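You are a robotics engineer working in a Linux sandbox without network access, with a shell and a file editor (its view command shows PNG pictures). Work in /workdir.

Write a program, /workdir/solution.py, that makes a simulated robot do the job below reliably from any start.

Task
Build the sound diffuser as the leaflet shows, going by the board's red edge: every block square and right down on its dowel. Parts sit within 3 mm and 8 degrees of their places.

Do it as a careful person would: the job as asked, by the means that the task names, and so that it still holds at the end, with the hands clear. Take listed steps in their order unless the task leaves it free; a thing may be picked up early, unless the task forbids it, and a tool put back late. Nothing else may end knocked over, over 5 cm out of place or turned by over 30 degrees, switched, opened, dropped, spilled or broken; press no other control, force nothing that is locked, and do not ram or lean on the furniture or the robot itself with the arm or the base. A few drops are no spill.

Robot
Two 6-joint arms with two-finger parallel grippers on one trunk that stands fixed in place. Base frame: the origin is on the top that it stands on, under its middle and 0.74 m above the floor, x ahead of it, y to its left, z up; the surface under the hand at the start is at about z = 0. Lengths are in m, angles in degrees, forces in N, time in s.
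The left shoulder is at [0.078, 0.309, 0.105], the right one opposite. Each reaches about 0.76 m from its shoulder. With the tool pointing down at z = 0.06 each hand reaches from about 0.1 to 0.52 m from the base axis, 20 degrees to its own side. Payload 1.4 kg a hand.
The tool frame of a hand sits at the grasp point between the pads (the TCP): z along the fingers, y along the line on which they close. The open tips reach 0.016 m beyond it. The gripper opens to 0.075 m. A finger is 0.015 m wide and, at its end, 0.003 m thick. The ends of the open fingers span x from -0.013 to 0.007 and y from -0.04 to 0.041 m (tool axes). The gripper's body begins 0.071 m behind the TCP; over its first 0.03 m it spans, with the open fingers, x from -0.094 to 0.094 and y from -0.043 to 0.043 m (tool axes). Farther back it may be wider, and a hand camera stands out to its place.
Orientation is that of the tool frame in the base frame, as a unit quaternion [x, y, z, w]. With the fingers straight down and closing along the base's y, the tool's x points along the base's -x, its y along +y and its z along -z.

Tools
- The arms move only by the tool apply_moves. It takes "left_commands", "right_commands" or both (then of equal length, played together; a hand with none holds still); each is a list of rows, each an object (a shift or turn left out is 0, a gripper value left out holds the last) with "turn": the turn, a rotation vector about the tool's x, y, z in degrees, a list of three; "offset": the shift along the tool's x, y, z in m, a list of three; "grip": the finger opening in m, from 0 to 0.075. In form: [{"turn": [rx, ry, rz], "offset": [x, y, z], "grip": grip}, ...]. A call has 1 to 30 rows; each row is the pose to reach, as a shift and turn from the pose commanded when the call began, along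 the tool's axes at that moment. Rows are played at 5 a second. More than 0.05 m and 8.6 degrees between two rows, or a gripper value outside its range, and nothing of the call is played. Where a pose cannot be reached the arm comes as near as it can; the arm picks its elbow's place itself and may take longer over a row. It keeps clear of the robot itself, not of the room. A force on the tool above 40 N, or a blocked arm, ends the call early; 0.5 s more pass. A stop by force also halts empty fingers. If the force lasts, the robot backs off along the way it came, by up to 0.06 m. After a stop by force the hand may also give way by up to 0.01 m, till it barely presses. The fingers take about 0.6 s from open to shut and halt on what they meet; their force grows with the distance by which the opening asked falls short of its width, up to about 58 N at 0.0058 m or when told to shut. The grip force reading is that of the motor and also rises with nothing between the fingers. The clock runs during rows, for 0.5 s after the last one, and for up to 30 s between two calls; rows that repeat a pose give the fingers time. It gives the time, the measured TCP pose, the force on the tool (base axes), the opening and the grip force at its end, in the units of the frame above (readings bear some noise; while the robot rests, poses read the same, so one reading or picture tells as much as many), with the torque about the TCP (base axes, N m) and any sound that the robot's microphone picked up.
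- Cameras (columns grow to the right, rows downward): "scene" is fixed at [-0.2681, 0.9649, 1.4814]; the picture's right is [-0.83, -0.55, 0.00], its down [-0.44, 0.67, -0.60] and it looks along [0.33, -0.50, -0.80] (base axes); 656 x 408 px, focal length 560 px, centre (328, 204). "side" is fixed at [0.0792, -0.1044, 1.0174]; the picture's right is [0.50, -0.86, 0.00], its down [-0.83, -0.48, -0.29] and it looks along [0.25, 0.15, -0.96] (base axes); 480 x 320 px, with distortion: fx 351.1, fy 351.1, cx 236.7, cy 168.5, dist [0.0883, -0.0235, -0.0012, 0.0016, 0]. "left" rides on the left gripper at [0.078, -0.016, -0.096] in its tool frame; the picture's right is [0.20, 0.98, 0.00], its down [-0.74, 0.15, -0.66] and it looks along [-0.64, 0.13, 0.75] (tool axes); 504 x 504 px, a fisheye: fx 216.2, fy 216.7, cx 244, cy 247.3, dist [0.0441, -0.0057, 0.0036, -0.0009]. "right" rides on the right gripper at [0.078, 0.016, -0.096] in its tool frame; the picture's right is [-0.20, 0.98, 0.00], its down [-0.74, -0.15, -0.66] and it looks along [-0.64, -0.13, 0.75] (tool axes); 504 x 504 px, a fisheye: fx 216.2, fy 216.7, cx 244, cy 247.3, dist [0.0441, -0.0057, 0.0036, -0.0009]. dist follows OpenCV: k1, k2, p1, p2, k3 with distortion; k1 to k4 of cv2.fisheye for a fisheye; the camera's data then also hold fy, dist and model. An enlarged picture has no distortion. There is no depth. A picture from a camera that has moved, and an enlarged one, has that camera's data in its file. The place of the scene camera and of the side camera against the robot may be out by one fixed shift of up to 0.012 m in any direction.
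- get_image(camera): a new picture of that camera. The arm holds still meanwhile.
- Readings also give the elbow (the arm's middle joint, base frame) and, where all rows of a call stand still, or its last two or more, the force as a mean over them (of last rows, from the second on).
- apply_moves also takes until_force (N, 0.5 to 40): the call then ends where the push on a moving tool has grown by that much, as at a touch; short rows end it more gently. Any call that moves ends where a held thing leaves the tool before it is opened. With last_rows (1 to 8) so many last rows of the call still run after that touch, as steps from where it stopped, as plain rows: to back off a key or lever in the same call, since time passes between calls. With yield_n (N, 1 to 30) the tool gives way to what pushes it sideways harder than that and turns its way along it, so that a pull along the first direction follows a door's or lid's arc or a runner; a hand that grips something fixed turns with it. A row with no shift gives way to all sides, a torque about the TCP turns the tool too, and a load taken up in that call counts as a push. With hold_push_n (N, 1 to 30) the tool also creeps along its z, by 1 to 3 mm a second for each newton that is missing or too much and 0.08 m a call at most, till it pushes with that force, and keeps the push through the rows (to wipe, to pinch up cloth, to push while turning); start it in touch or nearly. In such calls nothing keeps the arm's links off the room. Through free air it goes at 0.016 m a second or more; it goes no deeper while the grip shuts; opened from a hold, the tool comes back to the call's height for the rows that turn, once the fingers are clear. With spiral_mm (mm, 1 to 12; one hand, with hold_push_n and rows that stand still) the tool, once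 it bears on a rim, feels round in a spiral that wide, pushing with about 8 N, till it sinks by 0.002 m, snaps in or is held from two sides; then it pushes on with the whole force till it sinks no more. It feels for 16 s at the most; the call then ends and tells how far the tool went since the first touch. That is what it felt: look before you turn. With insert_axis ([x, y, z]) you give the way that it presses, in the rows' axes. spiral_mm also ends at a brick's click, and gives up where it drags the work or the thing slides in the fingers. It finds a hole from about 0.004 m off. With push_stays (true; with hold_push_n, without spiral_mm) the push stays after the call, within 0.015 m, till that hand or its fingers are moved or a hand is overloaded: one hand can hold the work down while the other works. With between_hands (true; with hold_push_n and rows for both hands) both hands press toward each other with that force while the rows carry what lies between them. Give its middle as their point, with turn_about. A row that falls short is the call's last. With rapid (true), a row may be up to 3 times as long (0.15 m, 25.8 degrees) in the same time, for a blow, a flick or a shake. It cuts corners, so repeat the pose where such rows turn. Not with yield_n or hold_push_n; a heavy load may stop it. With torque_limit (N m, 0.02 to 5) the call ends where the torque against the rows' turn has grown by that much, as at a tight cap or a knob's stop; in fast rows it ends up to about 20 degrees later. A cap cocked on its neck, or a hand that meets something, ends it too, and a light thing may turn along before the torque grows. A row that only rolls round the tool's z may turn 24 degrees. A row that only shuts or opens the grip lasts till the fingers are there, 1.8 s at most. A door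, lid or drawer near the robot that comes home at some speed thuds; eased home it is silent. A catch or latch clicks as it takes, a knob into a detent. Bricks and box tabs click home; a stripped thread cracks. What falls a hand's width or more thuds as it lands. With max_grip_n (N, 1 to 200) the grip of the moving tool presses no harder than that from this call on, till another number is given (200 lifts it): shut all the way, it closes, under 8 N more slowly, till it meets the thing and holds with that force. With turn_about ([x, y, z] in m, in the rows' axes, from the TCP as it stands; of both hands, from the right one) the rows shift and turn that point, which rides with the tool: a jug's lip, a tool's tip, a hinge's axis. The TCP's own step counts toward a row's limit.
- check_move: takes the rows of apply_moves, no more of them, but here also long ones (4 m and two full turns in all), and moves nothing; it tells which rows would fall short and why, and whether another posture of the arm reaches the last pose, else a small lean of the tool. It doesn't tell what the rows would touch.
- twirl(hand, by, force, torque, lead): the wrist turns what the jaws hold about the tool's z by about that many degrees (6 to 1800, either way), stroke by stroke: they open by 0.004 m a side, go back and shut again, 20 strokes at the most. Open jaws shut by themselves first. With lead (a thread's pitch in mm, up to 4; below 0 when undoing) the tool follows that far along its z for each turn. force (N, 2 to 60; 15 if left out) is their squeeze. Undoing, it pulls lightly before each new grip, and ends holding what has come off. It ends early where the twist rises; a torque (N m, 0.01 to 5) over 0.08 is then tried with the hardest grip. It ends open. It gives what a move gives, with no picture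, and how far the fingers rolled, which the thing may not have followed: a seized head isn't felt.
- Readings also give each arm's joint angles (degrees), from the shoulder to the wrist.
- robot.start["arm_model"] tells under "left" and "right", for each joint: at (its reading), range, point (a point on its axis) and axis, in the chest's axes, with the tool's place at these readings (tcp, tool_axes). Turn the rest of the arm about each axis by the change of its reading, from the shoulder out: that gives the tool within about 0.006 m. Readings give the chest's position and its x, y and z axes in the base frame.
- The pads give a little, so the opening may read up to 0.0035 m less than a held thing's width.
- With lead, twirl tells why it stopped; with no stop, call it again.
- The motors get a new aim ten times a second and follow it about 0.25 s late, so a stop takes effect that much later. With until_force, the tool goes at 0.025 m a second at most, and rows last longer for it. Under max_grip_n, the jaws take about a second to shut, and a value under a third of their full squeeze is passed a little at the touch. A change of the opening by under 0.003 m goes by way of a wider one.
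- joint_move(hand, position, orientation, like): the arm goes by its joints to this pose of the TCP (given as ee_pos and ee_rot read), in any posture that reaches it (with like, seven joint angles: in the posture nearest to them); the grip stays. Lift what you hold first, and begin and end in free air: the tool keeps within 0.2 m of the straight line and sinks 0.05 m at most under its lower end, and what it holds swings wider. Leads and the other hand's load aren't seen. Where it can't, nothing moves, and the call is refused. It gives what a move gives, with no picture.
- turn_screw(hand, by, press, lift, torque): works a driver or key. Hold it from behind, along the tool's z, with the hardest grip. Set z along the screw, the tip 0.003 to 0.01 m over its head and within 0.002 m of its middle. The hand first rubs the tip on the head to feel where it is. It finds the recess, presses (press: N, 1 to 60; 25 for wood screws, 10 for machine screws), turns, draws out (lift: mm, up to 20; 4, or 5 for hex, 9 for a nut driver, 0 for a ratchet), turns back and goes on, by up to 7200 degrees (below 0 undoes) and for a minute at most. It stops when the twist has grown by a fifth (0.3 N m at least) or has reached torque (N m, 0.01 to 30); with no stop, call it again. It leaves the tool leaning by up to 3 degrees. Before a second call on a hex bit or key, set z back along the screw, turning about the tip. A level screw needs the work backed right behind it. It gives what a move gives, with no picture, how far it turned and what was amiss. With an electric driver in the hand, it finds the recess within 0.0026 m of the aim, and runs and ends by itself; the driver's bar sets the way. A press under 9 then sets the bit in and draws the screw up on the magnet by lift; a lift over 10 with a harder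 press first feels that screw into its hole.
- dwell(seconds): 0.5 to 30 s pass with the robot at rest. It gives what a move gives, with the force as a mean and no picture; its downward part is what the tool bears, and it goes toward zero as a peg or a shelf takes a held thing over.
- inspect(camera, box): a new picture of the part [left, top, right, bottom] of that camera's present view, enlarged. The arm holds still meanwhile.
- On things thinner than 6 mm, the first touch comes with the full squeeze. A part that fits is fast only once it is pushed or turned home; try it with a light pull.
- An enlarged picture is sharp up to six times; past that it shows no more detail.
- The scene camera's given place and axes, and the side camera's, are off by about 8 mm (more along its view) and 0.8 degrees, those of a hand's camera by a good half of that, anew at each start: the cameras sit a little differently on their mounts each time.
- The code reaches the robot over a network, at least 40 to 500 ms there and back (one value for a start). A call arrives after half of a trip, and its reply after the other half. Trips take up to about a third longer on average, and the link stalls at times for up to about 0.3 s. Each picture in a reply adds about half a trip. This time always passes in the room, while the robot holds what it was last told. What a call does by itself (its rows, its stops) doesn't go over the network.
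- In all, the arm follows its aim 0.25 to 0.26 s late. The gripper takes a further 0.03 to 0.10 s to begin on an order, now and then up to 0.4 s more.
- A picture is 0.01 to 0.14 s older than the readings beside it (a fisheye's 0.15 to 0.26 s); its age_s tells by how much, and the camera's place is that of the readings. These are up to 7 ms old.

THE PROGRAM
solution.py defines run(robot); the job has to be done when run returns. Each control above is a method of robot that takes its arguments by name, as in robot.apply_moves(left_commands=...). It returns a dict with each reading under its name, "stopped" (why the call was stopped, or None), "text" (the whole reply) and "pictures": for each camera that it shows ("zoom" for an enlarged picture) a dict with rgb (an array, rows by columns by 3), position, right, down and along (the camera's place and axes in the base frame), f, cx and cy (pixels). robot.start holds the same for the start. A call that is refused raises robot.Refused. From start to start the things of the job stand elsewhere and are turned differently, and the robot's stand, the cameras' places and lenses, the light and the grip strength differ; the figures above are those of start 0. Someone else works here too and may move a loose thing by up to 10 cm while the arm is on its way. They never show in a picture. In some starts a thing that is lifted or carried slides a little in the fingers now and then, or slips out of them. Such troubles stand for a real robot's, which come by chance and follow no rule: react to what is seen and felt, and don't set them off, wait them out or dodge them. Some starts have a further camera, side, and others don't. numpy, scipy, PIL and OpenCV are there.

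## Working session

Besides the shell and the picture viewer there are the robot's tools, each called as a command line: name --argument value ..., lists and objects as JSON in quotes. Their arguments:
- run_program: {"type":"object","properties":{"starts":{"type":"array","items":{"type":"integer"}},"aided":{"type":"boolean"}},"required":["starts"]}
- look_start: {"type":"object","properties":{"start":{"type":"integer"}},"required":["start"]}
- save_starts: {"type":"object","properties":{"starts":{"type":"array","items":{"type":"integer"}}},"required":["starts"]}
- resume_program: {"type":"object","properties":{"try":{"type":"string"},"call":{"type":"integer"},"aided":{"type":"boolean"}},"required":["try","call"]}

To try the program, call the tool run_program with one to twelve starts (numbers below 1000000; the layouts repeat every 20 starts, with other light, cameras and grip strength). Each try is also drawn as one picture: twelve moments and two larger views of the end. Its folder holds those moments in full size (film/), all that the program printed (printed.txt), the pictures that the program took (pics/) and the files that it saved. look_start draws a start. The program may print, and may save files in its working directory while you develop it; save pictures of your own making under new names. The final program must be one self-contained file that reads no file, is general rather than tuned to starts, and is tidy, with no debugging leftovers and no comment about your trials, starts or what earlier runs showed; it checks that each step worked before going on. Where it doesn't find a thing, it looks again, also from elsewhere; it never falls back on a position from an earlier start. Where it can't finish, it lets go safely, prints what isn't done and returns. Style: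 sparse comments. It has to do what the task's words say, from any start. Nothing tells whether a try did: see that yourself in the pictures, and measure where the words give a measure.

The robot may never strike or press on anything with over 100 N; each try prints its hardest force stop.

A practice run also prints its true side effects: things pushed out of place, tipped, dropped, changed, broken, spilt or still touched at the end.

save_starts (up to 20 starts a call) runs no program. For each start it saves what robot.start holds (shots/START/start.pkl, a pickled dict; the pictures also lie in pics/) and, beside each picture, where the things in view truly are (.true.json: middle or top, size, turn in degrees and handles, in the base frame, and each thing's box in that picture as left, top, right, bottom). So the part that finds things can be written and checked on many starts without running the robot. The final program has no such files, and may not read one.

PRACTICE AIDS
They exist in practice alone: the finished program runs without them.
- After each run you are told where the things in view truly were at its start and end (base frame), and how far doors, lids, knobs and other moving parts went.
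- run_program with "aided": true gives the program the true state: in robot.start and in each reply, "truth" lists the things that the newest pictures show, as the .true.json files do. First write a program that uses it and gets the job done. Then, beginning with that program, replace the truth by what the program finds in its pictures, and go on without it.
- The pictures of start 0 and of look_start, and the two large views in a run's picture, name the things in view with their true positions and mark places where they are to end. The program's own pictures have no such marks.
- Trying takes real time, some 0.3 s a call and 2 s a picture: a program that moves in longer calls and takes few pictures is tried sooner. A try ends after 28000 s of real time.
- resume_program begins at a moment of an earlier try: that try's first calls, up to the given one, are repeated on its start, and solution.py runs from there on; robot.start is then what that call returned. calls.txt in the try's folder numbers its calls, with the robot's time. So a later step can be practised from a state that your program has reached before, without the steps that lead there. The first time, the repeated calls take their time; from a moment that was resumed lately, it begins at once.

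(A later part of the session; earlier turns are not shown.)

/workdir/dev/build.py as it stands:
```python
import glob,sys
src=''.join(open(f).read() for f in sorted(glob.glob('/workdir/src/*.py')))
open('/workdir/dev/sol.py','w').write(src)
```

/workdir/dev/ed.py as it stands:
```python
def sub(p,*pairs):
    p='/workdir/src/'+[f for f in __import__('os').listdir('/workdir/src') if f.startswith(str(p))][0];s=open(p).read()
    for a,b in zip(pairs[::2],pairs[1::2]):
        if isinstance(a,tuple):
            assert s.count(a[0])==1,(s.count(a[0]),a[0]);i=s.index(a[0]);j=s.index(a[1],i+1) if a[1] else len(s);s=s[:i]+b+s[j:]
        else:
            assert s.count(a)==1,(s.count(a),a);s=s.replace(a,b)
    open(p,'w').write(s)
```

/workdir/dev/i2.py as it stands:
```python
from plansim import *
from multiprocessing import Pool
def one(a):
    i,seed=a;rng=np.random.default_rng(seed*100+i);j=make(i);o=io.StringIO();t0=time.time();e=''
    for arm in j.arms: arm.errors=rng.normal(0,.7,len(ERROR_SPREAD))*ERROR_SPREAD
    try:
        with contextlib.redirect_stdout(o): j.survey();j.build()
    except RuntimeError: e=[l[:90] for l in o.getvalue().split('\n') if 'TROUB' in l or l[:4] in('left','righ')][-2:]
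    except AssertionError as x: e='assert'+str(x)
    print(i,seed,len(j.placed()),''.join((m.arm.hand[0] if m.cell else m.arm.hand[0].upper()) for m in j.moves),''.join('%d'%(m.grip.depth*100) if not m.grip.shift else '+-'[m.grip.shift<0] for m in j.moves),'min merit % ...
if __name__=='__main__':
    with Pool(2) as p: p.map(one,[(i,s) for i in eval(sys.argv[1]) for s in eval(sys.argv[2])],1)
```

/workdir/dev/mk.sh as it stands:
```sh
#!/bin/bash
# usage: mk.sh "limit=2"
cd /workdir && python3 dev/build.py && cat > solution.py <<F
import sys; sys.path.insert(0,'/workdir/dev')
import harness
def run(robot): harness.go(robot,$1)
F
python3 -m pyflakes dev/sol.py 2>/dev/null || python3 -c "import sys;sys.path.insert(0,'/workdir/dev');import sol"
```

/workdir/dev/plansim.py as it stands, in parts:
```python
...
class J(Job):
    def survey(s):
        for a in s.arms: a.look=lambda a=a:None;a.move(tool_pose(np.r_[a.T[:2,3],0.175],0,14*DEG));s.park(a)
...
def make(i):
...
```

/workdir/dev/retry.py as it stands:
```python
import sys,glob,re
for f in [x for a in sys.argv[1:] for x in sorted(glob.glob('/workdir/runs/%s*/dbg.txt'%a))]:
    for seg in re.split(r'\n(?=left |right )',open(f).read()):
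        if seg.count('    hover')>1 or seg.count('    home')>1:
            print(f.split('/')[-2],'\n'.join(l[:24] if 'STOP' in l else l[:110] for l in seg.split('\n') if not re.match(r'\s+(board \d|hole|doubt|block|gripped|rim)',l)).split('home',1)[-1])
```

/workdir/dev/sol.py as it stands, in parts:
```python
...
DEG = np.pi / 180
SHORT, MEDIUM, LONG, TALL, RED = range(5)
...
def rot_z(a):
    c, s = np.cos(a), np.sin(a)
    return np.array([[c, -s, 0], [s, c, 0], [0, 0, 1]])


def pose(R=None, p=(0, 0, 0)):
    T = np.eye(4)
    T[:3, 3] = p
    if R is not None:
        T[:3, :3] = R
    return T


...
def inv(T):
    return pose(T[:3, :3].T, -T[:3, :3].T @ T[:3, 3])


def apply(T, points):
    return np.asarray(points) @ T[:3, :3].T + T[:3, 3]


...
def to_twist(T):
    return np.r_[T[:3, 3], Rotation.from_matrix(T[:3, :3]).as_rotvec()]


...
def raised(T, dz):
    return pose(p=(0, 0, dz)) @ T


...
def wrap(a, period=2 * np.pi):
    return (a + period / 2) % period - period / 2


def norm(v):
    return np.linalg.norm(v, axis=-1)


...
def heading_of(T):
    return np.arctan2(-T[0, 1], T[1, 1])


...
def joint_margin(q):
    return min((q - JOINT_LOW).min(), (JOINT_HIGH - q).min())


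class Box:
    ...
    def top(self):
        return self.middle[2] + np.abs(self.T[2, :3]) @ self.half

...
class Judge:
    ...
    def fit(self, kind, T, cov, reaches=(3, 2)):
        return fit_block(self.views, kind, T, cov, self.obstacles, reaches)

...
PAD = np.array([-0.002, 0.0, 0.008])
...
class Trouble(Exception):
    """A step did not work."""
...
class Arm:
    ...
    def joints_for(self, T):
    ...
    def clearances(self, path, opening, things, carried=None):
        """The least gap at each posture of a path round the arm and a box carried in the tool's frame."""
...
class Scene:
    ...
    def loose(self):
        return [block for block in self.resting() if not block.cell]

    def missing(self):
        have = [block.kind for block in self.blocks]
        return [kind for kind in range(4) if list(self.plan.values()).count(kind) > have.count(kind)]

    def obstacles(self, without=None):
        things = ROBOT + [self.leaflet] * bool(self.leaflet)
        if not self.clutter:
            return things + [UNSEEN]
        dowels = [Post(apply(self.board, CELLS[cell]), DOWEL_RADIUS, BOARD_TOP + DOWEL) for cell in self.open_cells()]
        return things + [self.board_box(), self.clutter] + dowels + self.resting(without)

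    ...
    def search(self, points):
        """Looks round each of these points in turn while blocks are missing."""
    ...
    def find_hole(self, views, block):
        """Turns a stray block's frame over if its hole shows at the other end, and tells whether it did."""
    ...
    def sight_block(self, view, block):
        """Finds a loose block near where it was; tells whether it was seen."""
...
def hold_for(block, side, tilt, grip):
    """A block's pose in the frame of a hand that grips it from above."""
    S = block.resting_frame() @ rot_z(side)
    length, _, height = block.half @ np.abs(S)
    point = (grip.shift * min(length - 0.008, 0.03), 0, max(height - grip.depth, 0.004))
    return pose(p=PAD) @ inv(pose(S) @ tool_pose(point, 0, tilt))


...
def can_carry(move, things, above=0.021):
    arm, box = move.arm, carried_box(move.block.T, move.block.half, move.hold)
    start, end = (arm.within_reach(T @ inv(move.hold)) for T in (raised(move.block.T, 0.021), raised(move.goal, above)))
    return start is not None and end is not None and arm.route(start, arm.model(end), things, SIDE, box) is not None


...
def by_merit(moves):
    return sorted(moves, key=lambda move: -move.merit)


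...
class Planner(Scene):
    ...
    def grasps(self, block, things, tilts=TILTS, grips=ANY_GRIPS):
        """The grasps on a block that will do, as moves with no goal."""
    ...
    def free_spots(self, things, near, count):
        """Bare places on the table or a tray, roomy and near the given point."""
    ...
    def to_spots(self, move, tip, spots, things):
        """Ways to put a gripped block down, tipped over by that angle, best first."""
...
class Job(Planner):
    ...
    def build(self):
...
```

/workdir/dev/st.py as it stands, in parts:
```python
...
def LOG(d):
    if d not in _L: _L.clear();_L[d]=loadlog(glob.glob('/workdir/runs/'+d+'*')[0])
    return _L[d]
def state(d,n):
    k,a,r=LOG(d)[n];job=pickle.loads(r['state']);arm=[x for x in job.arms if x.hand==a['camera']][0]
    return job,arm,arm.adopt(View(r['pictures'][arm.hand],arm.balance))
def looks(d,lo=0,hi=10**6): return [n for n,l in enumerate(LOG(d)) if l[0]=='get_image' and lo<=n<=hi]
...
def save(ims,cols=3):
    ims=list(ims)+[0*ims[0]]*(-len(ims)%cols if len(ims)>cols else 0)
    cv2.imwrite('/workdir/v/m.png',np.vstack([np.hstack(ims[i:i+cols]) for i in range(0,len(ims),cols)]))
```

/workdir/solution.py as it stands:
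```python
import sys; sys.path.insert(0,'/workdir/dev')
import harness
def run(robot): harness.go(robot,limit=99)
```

```bash
cd /workdir/dev; cat > i7.py <<'EOF'
from plansim import *
np.set_printoptions(precision=1)
for seed in (3,):
  i=15;rng=np.random.default_rng(seed*100+i);j=make(i)
  for arm in j.arms: arm.errors=rng.normal(0,.7,len(ERROR_SPREAD))*ERROR_SPREAD
  with contextlib.redirect_stdout(io.StringIO()): j.survey();sol.LIMIT=4;j.build()
  b=[b for b in j.loose() if b.kind==0][0];things=j.obstacles(b);a=j.arms[0]
  for a,grip,side,tilt in itertools.product(j.arms,SEATING_GRIPS[1:3],QUARTERS,TILTS):
        T=b.T@inv(hold_for(b,side,tilt,grip));ends=[a.joints_for(raised(T,dz)) for dz in(0,grip.depth+.04)];P=np.linspace(*ends,4)
        if min(map(joint_margin,ends))>0:
            own=a.clearances(P,.056,[]).min()
            if own>-.006: print(a.hand,round(tilt/DEG),grip.depth,round(heading_of(T)/DEG),[round(joint_margin(q)/DEG) for q in ends],'own',round(own*1e3,1),[(type(t).__name__,getattr(t,'kind',''),round(float(g.min())*1e3,1)) for t in things for g in [a.clearances(P,.056,[t])] if g.min()<min(.004,own-1e-5)])
  spots=j.free_spots(things,np.array([.25,0,0]),6);print(np.array(spots)*1e3)
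  g=by_merit(j.grasps(b,things))[0]
  print([(round(m.merit,2),can_carry(m,things)) for m in by_merit(j.to_spots(g,0,spots,things))])
EOF
python3 i7.py
```

```text
left -24 0.011 -87 [18, 10] own -5.4 [('Block', 2, -5.4)]
left 20 0.011 -87 [9, 5] own -5.5 []
left 25 0.011 -87 [1, 1] own -3.9 [('Block', 2, -3.9)]
left -24 0.011 3 [18, 5] own 4.7 [('Block', 1, -3.4), ('Block', 2, -15.4), ('Block', 3, -10.9)]
left -24 0.011 93 [22, 9] own 6.3 [('Block', 1, 2.4), ('Block', 2, 1.6)]
left -19 0.011 93 [21, 10] own 3.5 [('Block', 2, -2.4)]
left -11 0.011 93 [19, 11] own -0.5 [('Block', 2, -5.2)]
left -2 0.011 93 [18, 12] own -4.2 [('Block', 2, -5.7)]
left 30 0.011 93 [12, 5] own -5.7 []
left -24 0.008 -87 [19, 9] own -3.9 []
left -19 0.008 -87 [18, 10] own -5.4 []
left 25 0.008 -87 [5, 4] own -5.1 [('Block', 2, -5.1)]
left -24 0.008 3 [17, 5] own 13.9 [('Block', 1, -4.2), ('Block', 2, -12.2), ('Block', 3, -1.0), ('Block', 3, -6.5)]
left -19 0.008 3 [19, 7] own 1.2 [('Block', 1, -3.4), ('Block', 2, -6.5), ('Block', 3, 0.6)]
left -24 0.008 93 [22, 9] own 10.6 [('Block', 1, 3.2)]
left -19 0.008 93 [23, 10] own 7.4 []
left -11 0.008 93 [21, 11] own 2.6 [('Block', 2, -1.7)]
left -2 0.008 93 [19, 12] own -1.9 [('Block', 2, -4.2)]
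left 6 0.008 93 [18, 12] own -4.9 []
left 38 0.008 93 [4, 2] own -5.2 []
[[ 150.  -40.    2.]
 [ 450. -260.    2.]
 [ 150.   20.    2.]
 [ 190. -140.    2.]
 [ 450. -320.    2.]
 [ 410.  -80.    2.]]
[(np.float64(0.06), True)]
```

```bash
cd /workdir/dev; python3 - <<'EOF'
from ed import sub
sub(5,'''            spots = self.free_spots(things, np.array([0.25, 0.0, 0]), 6)
''','''            spots = self.free_spots(things, np.array([0.25, 0.0, 0]), 6) + self.free_spots(things, block.middle, 4)
''','''spots + self.free_spots(things, block.middle, 4), things,
''','''spots, things,
''')
EOF
cd ..; dev/mk.sh limit=99; cd dev; sed -i 's/^if __name__==.__main__.:/if len(sys.argv)>3: sol.LIMIT=int(sys.argv[3])\n&/' i2.py; timeout 570 python3 i2.py "[15]" "range(30)" 5
```

```text
15 1 5 rlllLl 2222+2 min merit 0.43 cpu 17 
15 0 5 rlllLl 2222+2 min merit 0.50 cpu 18 
15 2 5 rlllLl 2222+2 min merit 0.50 cpu 17 
15 3 5 rlllLl 2222+2 min merit 0.38 cpu 18 
15 4 5 rlllLl 2222+2 min merit 0.38 cpu 18 
15 5 5 rlllLl 2222+2 min merit 0.35 cpu 18 
15 6 5 rlllLl 2222+2 min merit 0.50 cpu 18 
15 7 5 rlllLl 2222+2 min merit 0.50 cpu 18 
15 8 5 rlllLl 2222+2 min merit 0.50 cpu 17 
15 9 5 rlllLl 2222+2 min merit 0.50 cpu 17 
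15 10 5 rlllLl 2222+2 min merit 0.46 cpu 16 
15 11 5 rlllLl 2222+2 min merit 0.50 cpu 16 
15 12 5 rlllLl 2222+2 min merit 0.46 cpu 16 
15 13 5 rlllLl 2222+2 min merit 0.50 cpu 16 
15 14 5 rlllLl 2222+2 min merit 0.38 cpu 17 
15 15 5 rlllLl 2222+2 min merit 0.39 cpu 16 
15 16 5 rlllLl 2222+2 min merit 0.50 cpu 16 
15 17 5 rlllLl 2222+2 min merit 0.42 cpu 16 
15 18 5 rlllLl 2222+2 min merit 0.49 cpu 16 
15 19 5 rlllLl 2222+2 min merit 0.50 cpu 16 
15 20 5 rlllLl 2222+2 min merit 0.50 cpu 16 
15 21 5 rlllLl 2222+2 min merit 0.41 cpu 16 
15 22 5 rlllLl 2222+2 min merit 0.41 cpu 16 
15 23 5 rlllLl 2222+2 min merit 0.48 cpu 16 
15 24 5 rlllLl 2222+2 min merit 0.50 cpu 16 
15 25 5 rlllLl 2222+2 min merit 0.47 cpu 15 
15 26 5 rlllLl 2222+2 min merit 0.48 cpu 15 
15 27 5 rlllLl 2222+2 min merit 0.50 cpu 16 
15 28 5 rlllLl 2222+2 min merit 0.50 cpu 16 
15 29 5 rlllLl 2222+2 min merit 0.39 cpu 16 
```

```bash
cd /workdir/dev; cat > i8.py <<'EOF'
from st import *
import io,contextlib,os,re
from multiprocessing import Pool
def one(d):
    L=LOG(d);out=[];rng=np.random.default_rng(0)
    for n in looks(d,40):
        job,arm,view=state(d,n)
        if arm.load or not job.clutter or not job.loose(): continue
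        p=apply(arm.T,PAD);b=min(job.loose(),key=lambda b:norm((b.middle-p)[:2]))
        if norm((b.middle-p)[:2])>.012 or p[2]-b.top()>.045: continue
        def go():
            with contextlib.redirect_stdout(io.StringIO()) as o: job.sight_block(view,b)
            m=re.search(r'block (\S+) (\S+)/',o.getvalue());return float(m[1]),float(m[2])
        s0=go();T0=b.T.copy()
        if sum(s0)<1.1: continue
        for k in range(3):
            sh=rng.uniform(0,.04);b.T=pose(p=sh*rot_z(rng.uniform(0,7))[:,0])@T0@pose(rot_z(rng.uniform(-.7,.7)*(k>0)));P=b.T
            s=go();e=to_twist(inv(T0)@b.T)
            out.append((b.kind,sh*1e3,*s0,*s,b.T is P,norm(e[:3])*1e3,abs(wrap(e[5],np.pi/2))/DEG))
    return out
if __name__=='__main__':
    with Pool(2) as p: R=np.array(sum(p.map(one,sorted(os.path.basename(x) for x in glob.glob('/workdir/runs/02[34]*')),1),[]))
    np.save('/tmp/i8.npy',R);np.set_printoptions(precision=2)
    for k in range(4):
        r=R[R[:,0]==k];wrong=(r[:,7]>4)|(r[:,8]>7);s=r[:,4]+r[:,5]
        print(k,len(r),'true low',np.sort((r[:,2]+r[:,3])[::3])[:6],'wrong high',np.sort(s[wrong])[::-1][:14])
EOF
timeout 570 python3 i8.py
```

```text
0 213 true low [1.14 1.18 1.21 1.23 1.25 1.25] wrong high [1.1  1.1  0.99 0.92 0.92 0.91 0.91 0.9  0.88 0.88 0.87 0.86 0.86 0.84]
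1 180 true low [1.51 1.52 1.54 1.54 1.54 1.54] wrong high [1.17 1.15 1.12 1.11 1.02 1.01 1.01 0.94 0.93 0.92 0.91 0.9  0.89 0.89]
2 189 true low [1.47 1.48 1.49 1.49 1.51 1.51] wrong high [0.96 0.96 0.93 0.91 0.9  0.9  0.88 0.86 0.85 0.85 0.84 0.84 0.83 0.82]
3 228 true low [1.38 1.41 1.46 1.46 1.47 1.47] wrong high [1.22 1.17 1.17 1.12 1.04 1.04 1.02 0.99 0.97 0.97 0.97 0.9  0.89 0.89]
```

```bash
cd /workdir/dev; python3 - <<'EOF'
from ed import sub
sub(4,'''        self.blocks = []
        robot.job''','''        self.blocks = []
        self.slack = np.zeros(4)
        robot.job''','score > 0.47 and fit.support > 0.68 and kind in self.missing()','min(score - 0.47, fit.support - 0.68) > -self.slack[kind] and kind in self.missing()',
'if score < 0.45 or fit.support < 0.7:','if not fit or min(score - 0.45, fit.support - 0.7) < -self.slack[kind]:',
'if score + fit.support < 1.18:','if score + fit.support + 2 * self.slack[block.kind] < (1.1 if block.kind == SHORT else 1.25):',
'''    def take_stock(self''','''    def ask_less(self, kind):
        """In poor light a kind of block may match badly, so each miss makes the tests for it milder."""
        self.slack[kind] = min(self.slack[kind] + 0.02, 0.1)

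    def take_stock(self''','''                    self.find_hole(views, block)

''','''                    self.find_hole(views, block)
        for kind in self.missing():
            self.ask_less(kind)

''')
sub(5,'''            self.lost_at.append(block.middle)
            raise Trouble("a block is not where''','''            self.lost_at.append(block.middle)
            self.ask_less(block.kind)
            raise Trouble("a block is not where''')
EOF
sed -i "s/job=pickle.loads(r\['state'\]);arm/job=pickle.loads(r['state']);job.slack=np.zeros(4);arm/" st.py
cd ..; dev/mk.sh limit=99; sed -i "s/.split('home',1)\[-1\])/)/" dev/retry.py;  python3 dev/retry.py 024 | grep -v -E "between|placed|STOP" | cut -c1-100; grep -B8 -A2 -E "home +\[ *-?[4-9]\.[0-9] .* -?[012]\.[0-9]\] \[" runs/024_start{122,158}/dbg.txt -h | cut -c1-100 | head -40; grep -v "^    " runs/024_start158/dbg.txt | tail -19
```

```text
024_start122 left tall [ 0.39  -0.076  0.057] 4 38 (0, 1) 6 38 merit 0.68 friction 2.3 call 337
    load 0.99/69 [ 0.6 -0.2  0.5 -0.3  0.2  0.1]
    hover    [  1.5  -1.1 105.8] [-0.4  0.3  0.1] [0.4 0.3 0.5]
    load 0.94/53 [-0.2 -0.1 -0.  -0.1  0.1 -0. ]
    dowel    [ 0.2 -0.1 18.3] [-0.1 -0.1 -0.2] [ 0.  -0.2 -2.2]
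    home     [ 0.2 -0.5 10.7] [-0.1 -0.1 -0.4] [-0.8  1.6 -1.6]
    load 0.97/71 [-0.3  0.1  0.1  0.1  0.3  0.1]
    hover    [  0.6   0.1 108.4] [-0.   0.   0.2] [ 0.4  0.9 -2.2]
    load 0.96/48 [-0.  -0.  -0.  -0.1  0.2 -0. ]
    dowel    [-0.5  0.5 17.5] [ 0.1 -0.   0. ] [-0.3 -0.4 -0.7]
    home     [ 4.4 -0.2 -0.1] [-0.2 -0.7 -0.1] [-1.6  1.1  5.6]
024_start122 left tall [0.392 0.494 0.057] 1 38 (4, 1) -83 38 merit 0.63 friction 2.8 call 384
    load 0.97/70 [ 0.  -0.1  0.  -0.1  0.   0.1]
    hover    [ -1.2   1.8 127.8] [-0.1  0.9  0.3] [ 1.6 -1.9  1.3]
    load 0.94/45 [ 0.1  0.  -0.1 -0.1  0.1  0. ]
    dowel    [ 0.4  0.6 17.9] [ 0.1 -0.1 -0.1] [ 0.6  0.7 -1.1]
    home     [ 0.3 -0.6 10.6] [-0.3 -0.5  0.3] [-3.4  0.5 -0.5]
    load 0.94/71 [-1.4 -0.1  0.4  0.2  0.5  0.1]
    hover    [  0.7   1.4 134.5] [ 0.6  0.3 -0. ] [-1.   1.6 -2.8]
    load 0.95/46 [-0.   0.  -0.1 -0.2  0.3  0. ]
    dowel    [-0.6 -0.2 18.4] [-0.1 -0.3  0. ] [ 1.7 -1.1 -0.2]
    home     [-0.1 -2.1 -0.8] [-0.2 -0.4 -0.2] [ 0.1  1.7 10. ]

024_start123 right long [ 0.379 -0.251  0.045] 2 38 (3, 2) 84 38 merit 0.81 friction 3.2 call 190
    load 0.98/72 [ 1.2 -0.1  0.8 -0.1 -0.1  0. ]
    hover    [-1.7 -0.5 84.3] [-0.3  0.4 -0.2] [ 0.2 -0.3 -0.1]
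    load 0.94/51 [ 0.1 -0.   0.1  0.   0.1  0. ]
    dowel    [-0.  -0.9 17.2] [-0.   0.1  0. ] [2.1 3.3 0.8]
    home     [-1.1  2.9  9. ] [ 0.3 -1.   0. ] [-2.3 -3.2 -1.9]
    load 0.90/73 [-1.   0.1 -0.5  0.   0.1 -0.1]
    hover    [ 1.2 -0.8 84.2] [-0.  -0.  -0.3] [-2.5 -3.  -2.2]
    load 0.85/52 [-0.1  0.  -0.1  0.  -0.1 -0. ]
    load again 1.00/43 0.04 [0.3 0.  1.3 0.1 3.7 0. ]
    dowel    [ 0.6 -0.3 18. ] [-0.1 -0.2 -0.2] [-1.4 -1.8 -0.9]
    home     [-0.7  1.4  0.4] [ 0.2 -0.4 -0.2] [2.5 1.3 7.6]
024_start128 left tall [ 0.366 -0.005  0.058] -7 25 (3, 0) 2 25 merit 0.65 friction 2.9 call 304
    load 0.90/75 [-0.5 -0.3 -0.8  0.3  0.5  0.1]
    hover    [ -3.1   0.9 106.4] [ 0.7  0.5 -0.1] [0.7 0.2 0.7]
    load 0.91/76 [0.1 0.1 0.1 0.1 0.2 0.1]
    dowel    [ 0.4  0.6 18.2] [-0.   0.1 -0. ] [ 1.4 -0.3  0.6]
    home     [-0.3 -0.6 10.7] [-0.  -0.1 -0.2] [-0.7  0.5 -1.6]
    load 0.97/76 [ 0.  -0.4 -0.3  0.1  0.   0. ]
    hover    [  1.7   0.5 107.3] [-0.4  0.   0.3] [-0.6  0.2 -2.5]
    load 0.94/76 [-0.   0.3  0.1  0.  -0.   0.1]
    dowel    [-0.3  0.3 18.9] [ 0.2 -0.1 -0.1] [ 0.6 -0.9  0.4]
    home     [-0.8 -0.5 -2.2] [-0.1 -0.1 -0.1] [-1.1  2.2 12.1]
024_start158 right short [ 0.194 -0.12   0.019] 0 20 (4, 0) 91 20 merit 0.91 friction 2.4 call 73
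    load 1.00/44 [ 0.4 -0.4  0.8 -0.   0.2  0. ]
    hover    [-3.3  0.1 41.1] [-0.   0.7 -0.3] [0.5 3.9 0.1]
    load 0.96/44 [ 0.1 -0.1 -0.1 -0.1  0.1  0. ]
    dowel    [-0.2  0.8 18.1] [ 0.2 -0.1  0.3] [1.4 3.7 0.6]
    home     [-0.9  2.1  9.8] [ 0.1 -0.7  0.4] [0.8 1.2 2.3]
    load 0.36/43 [ 0.8 -0.4  0.9 -0.1  0.   0. ]
    load again 1.00/47 0.77 [  0.2  -0.3 -10.5  -0.   -0.3  -0. ]
    hover    [ 0.9 -0.9 30.1] [ 0.  -0.  -0.1] [-0.4 -0.3 -0.9]
    load 0.96/47 [-0.1  0.   0.  -0.   0.  -0. ]
    dowel    [ 0.3 -0.9 17.9] [-0.   0.3 -0.1] [ 1.   2.  -0.6]
    home     [-0.3  1.6 -1.5] [-0.  -0.3  0. ] [-1.1 -4.5  1.5]
024_start178 left short [0.185 0.5   0.018] 177 -24 (0, 0) 1 -24 merit 0.51 friction 1.7 call 46
    load 0.96/50 [-0.4 -0.3 -0.4  0.1 -0.   0.1]
    hover    [ 4.5  0.3 40.3] [-0.2  0.6  0.2] [ 0.3 -0.5  1. ]
    load 1.00/50 [ 0.   0.   0.4  0.  -0.   0.1]
    dowel    [-0.3  0.6 18.7] [-0.  -0.2  0. ] [-0.8 -0.7 -1. ]
    home     [-0.2  0.1 11.4] [ 0.  -0.3 -0.1] [1.4 0.4 1.8]
    load 1.00/50 [ 0.  -0.1 -0.2  0.  -0.   0. ]
    hover    [ 1.   0.3 42. ] [-0.1 -0.   0.1] [-0.3  0.2 -1.9]
    load 1.00/50 [ 0.   0.1  0.3  0.  -0.   0.1]
    dowel    [-0.8  0.2 19.2] [ 0.  -0.   0.1] [-1.1  0.2  1.2]
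    home     [-1.1  0.6 12.5] [ 0.  -0.1  0.1] [3.4 0.4 2.6]
    dowel    [-1.3 -0.4 16. ] [0.1 0.3 0. ] [ 0.3  1.2 -1.2]
    home     [-1.3 -0.  12.5] [0.1 0.3 0. ] [ 1.2 -0.2  2.3]
    dowel    [ 1.6 -0.5 16.9] [-0.1  0.2  0. ] [-2.1 -0.5 -1.8]
    home     [ 0.1  0.2 11.6] [-0.3 -0.5 -0. ] [ 3.4  0.2 -0.3]
    load 1.00/50 [-0.  -0.1 -0.3  0.   0.  -0. ]
    hover    [ 1.8 -0.8 41.5] [ 0.  -0.2 -0.3] [-2.8 -0.4 -1.5]
    load 1.00/50 [ 0.   0.1  0.2  0.  -0.   0. ]
    dowel    [-0.5  0.3 18.5] [0.2 0.3 0.3] [ 0.7 -0.3 -1.1]
    home     [ 0.1 -0.1 -0.7] [0.2 0.2 0.3] [2.7 0.  8.6]
    board 0.97/334 [-0.5 -0.2  0.6  0.1  0.   0.1]
    load 0.97/71 [-0.3  0.1  0.1  0.1  0.3  0.1]
    hover    [  0.6   0.1 108.4] [-0.   0.   0.2] [ 0.4  0.9 -2.2]
    rim      [ 0.1  0.1 84. ] [-0.1 -0.1  0.1] [ 0.2 -1.1  2.5]
    between  [ 0.3 -1.6 20. ] [ 0.2 -0.1 -0. ] [ 0.6 -1.3  0.1]
    board 0.94/399 [0.  0.9 0.3 0.2 0.  0.1]
    load 0.96/48 [-0.  -0.  -0.  -0.1  0.2 -0. ]
    dowel    [-0.5  0.5 17.5] [ 0.1 -0.   0. ] [-0.3 -0.4 -0.7]
    home     [ 4.4 -0.2 -0.1] [-0.2 -0.7 -0.1] [-1.6  1.1  5.6]
    board 0.94/339 [ 0.6 -1.1 -0.4 -0.1  0.  -0.1]
    placed 0.99/73 [-0.2 -0.  -0.3  0.1 -0.3  0.4]
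left short [0.186 0.5   0.018] 177 -19 (0, 0) 1 -19 merit 0.56 friction 1.9 call 55
right short [ 0.194 -0.12   0.019] 0 20 (4, 0) 91 20 merit 0.91 friction 2.4 call 73
left short [ 0.188 -0.044  0.02 ] -88 20 (2, 2) 1 20 merit 0.96 friction 1.9 call 98
left short [0.19  0.426 0.018] 4 20 (3, 1) 1 20 merit 0.92 friction 2.0 call 115
left short [0.188 0.573 0.018] 90 20 (1, 1) -89 20 merit 0.87 friction 2.2 call 131
right medium [ 0.197 -0.192  0.032] 3 20 (5, 1) 91 20 merit 0.94 friction 2.7 call 150
left medium [ 0.264 -0.04   0.032] -1 17 (2, 0) 1 17 merit 0.68 friction 2.0 call 167
left medium [0.264 0.5   0.03 ] -2 20 (4, 2) 1 20 merit 0.89 friction 2.1 call 186
left medium [0.259 0.574 0.03 ] 90 11 (0, 2) 1 11 merit 0.86 friction 2.4 call 204
left long [ 0.251 -0.109  0.045] -101 17 (1, 0) 1 17 merit 0.39 friction 2.3 call 220
right long [ 0.268 -0.187  0.046] 2 38 (3, 2) 91 38 merit 0.80 friction 2.7 call 237
left long [0.26  0.426 0.043] 0 25 (5, 0) 1 25 merit 0.83 friction 2.3 call 253
left long [0.335 0.575 0.042] -4 25 (2, 1) 1 25 merit 0.74 friction 2.1 call 271
right tall [ 0.342 -0.185  0.059] 7 25 (5, 2) 91 25 merit 0.86 friction 3.4 call 287
left tall [ 0.335 -0.039  0.058] -85 25 (0, 1) 1 25 merit 0.47 friction 2.5 call 303
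right tall [ 0.338 -0.111  0.058] 1 38 (3, 0) 91 38 merit 0.79 friction 3.6 call 320
left tall [0.331 0.402 0.057] -4 30 (1, 2) 1 30 merit 0.63 friction 2.4 call 337
left tall [0.333 0.501 0.057] 2 20 [ 0.25  -0.08   0.054] -38 20 merit 0.57 friction 2.8 call 357
right tall [ 0.249 -0.078  0.058] 52 38 (4, 1) 91 38 merit 0.67 friction 3.8 call 369
```

```bash
cd /workdir && cat dev/final.py && cat dev/mk.sh && wc -l src/* && ls runs | tail -5
```

```text
import glob,re,subprocess
src=''.join(open(f).read() for f in sorted(glob.glob('/workdir/src/*.py')))
src='\n'.join(l for l in src.split('\n') if not l.rstrip().endswith('# DBG'))
src=re.sub(r'\n{4,}','\n\n\n',src)
src=re.sub(r'\n{3,}(?= )','\n\n',src)
open('/workdir/solution.py','w').write(src.rstrip()+'\n')
compile(src,'s','exec')
print(len(src.split('\n')),'lines; long:',[i+1 for i,l in enumerate(src.split('\n')) if len(l)>120])
#!/bin/bash
# usage: mk.sh "limit=2"
cd /workdir && python3 dev/build.py && cat > solution.py <<F
import sys; sys.path.insert(0,'/workdir/dev')
import harness
def run(robot): harness.go(robot,$1)
F
python3 -m pyflakes dev/sol.py 2>/dev/null || python3 -c "import sys;sys.path.insert(0,'/workdir/dev');import sol"
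  257 src/1_geom.py
  544 src/2_vision.py
  306 src/3_arm.py
  354 src/4_scene.py
  510 src/5_job.py
 1971 total
024_start122
024_start123
024_start128
024_start158
024_start178
```

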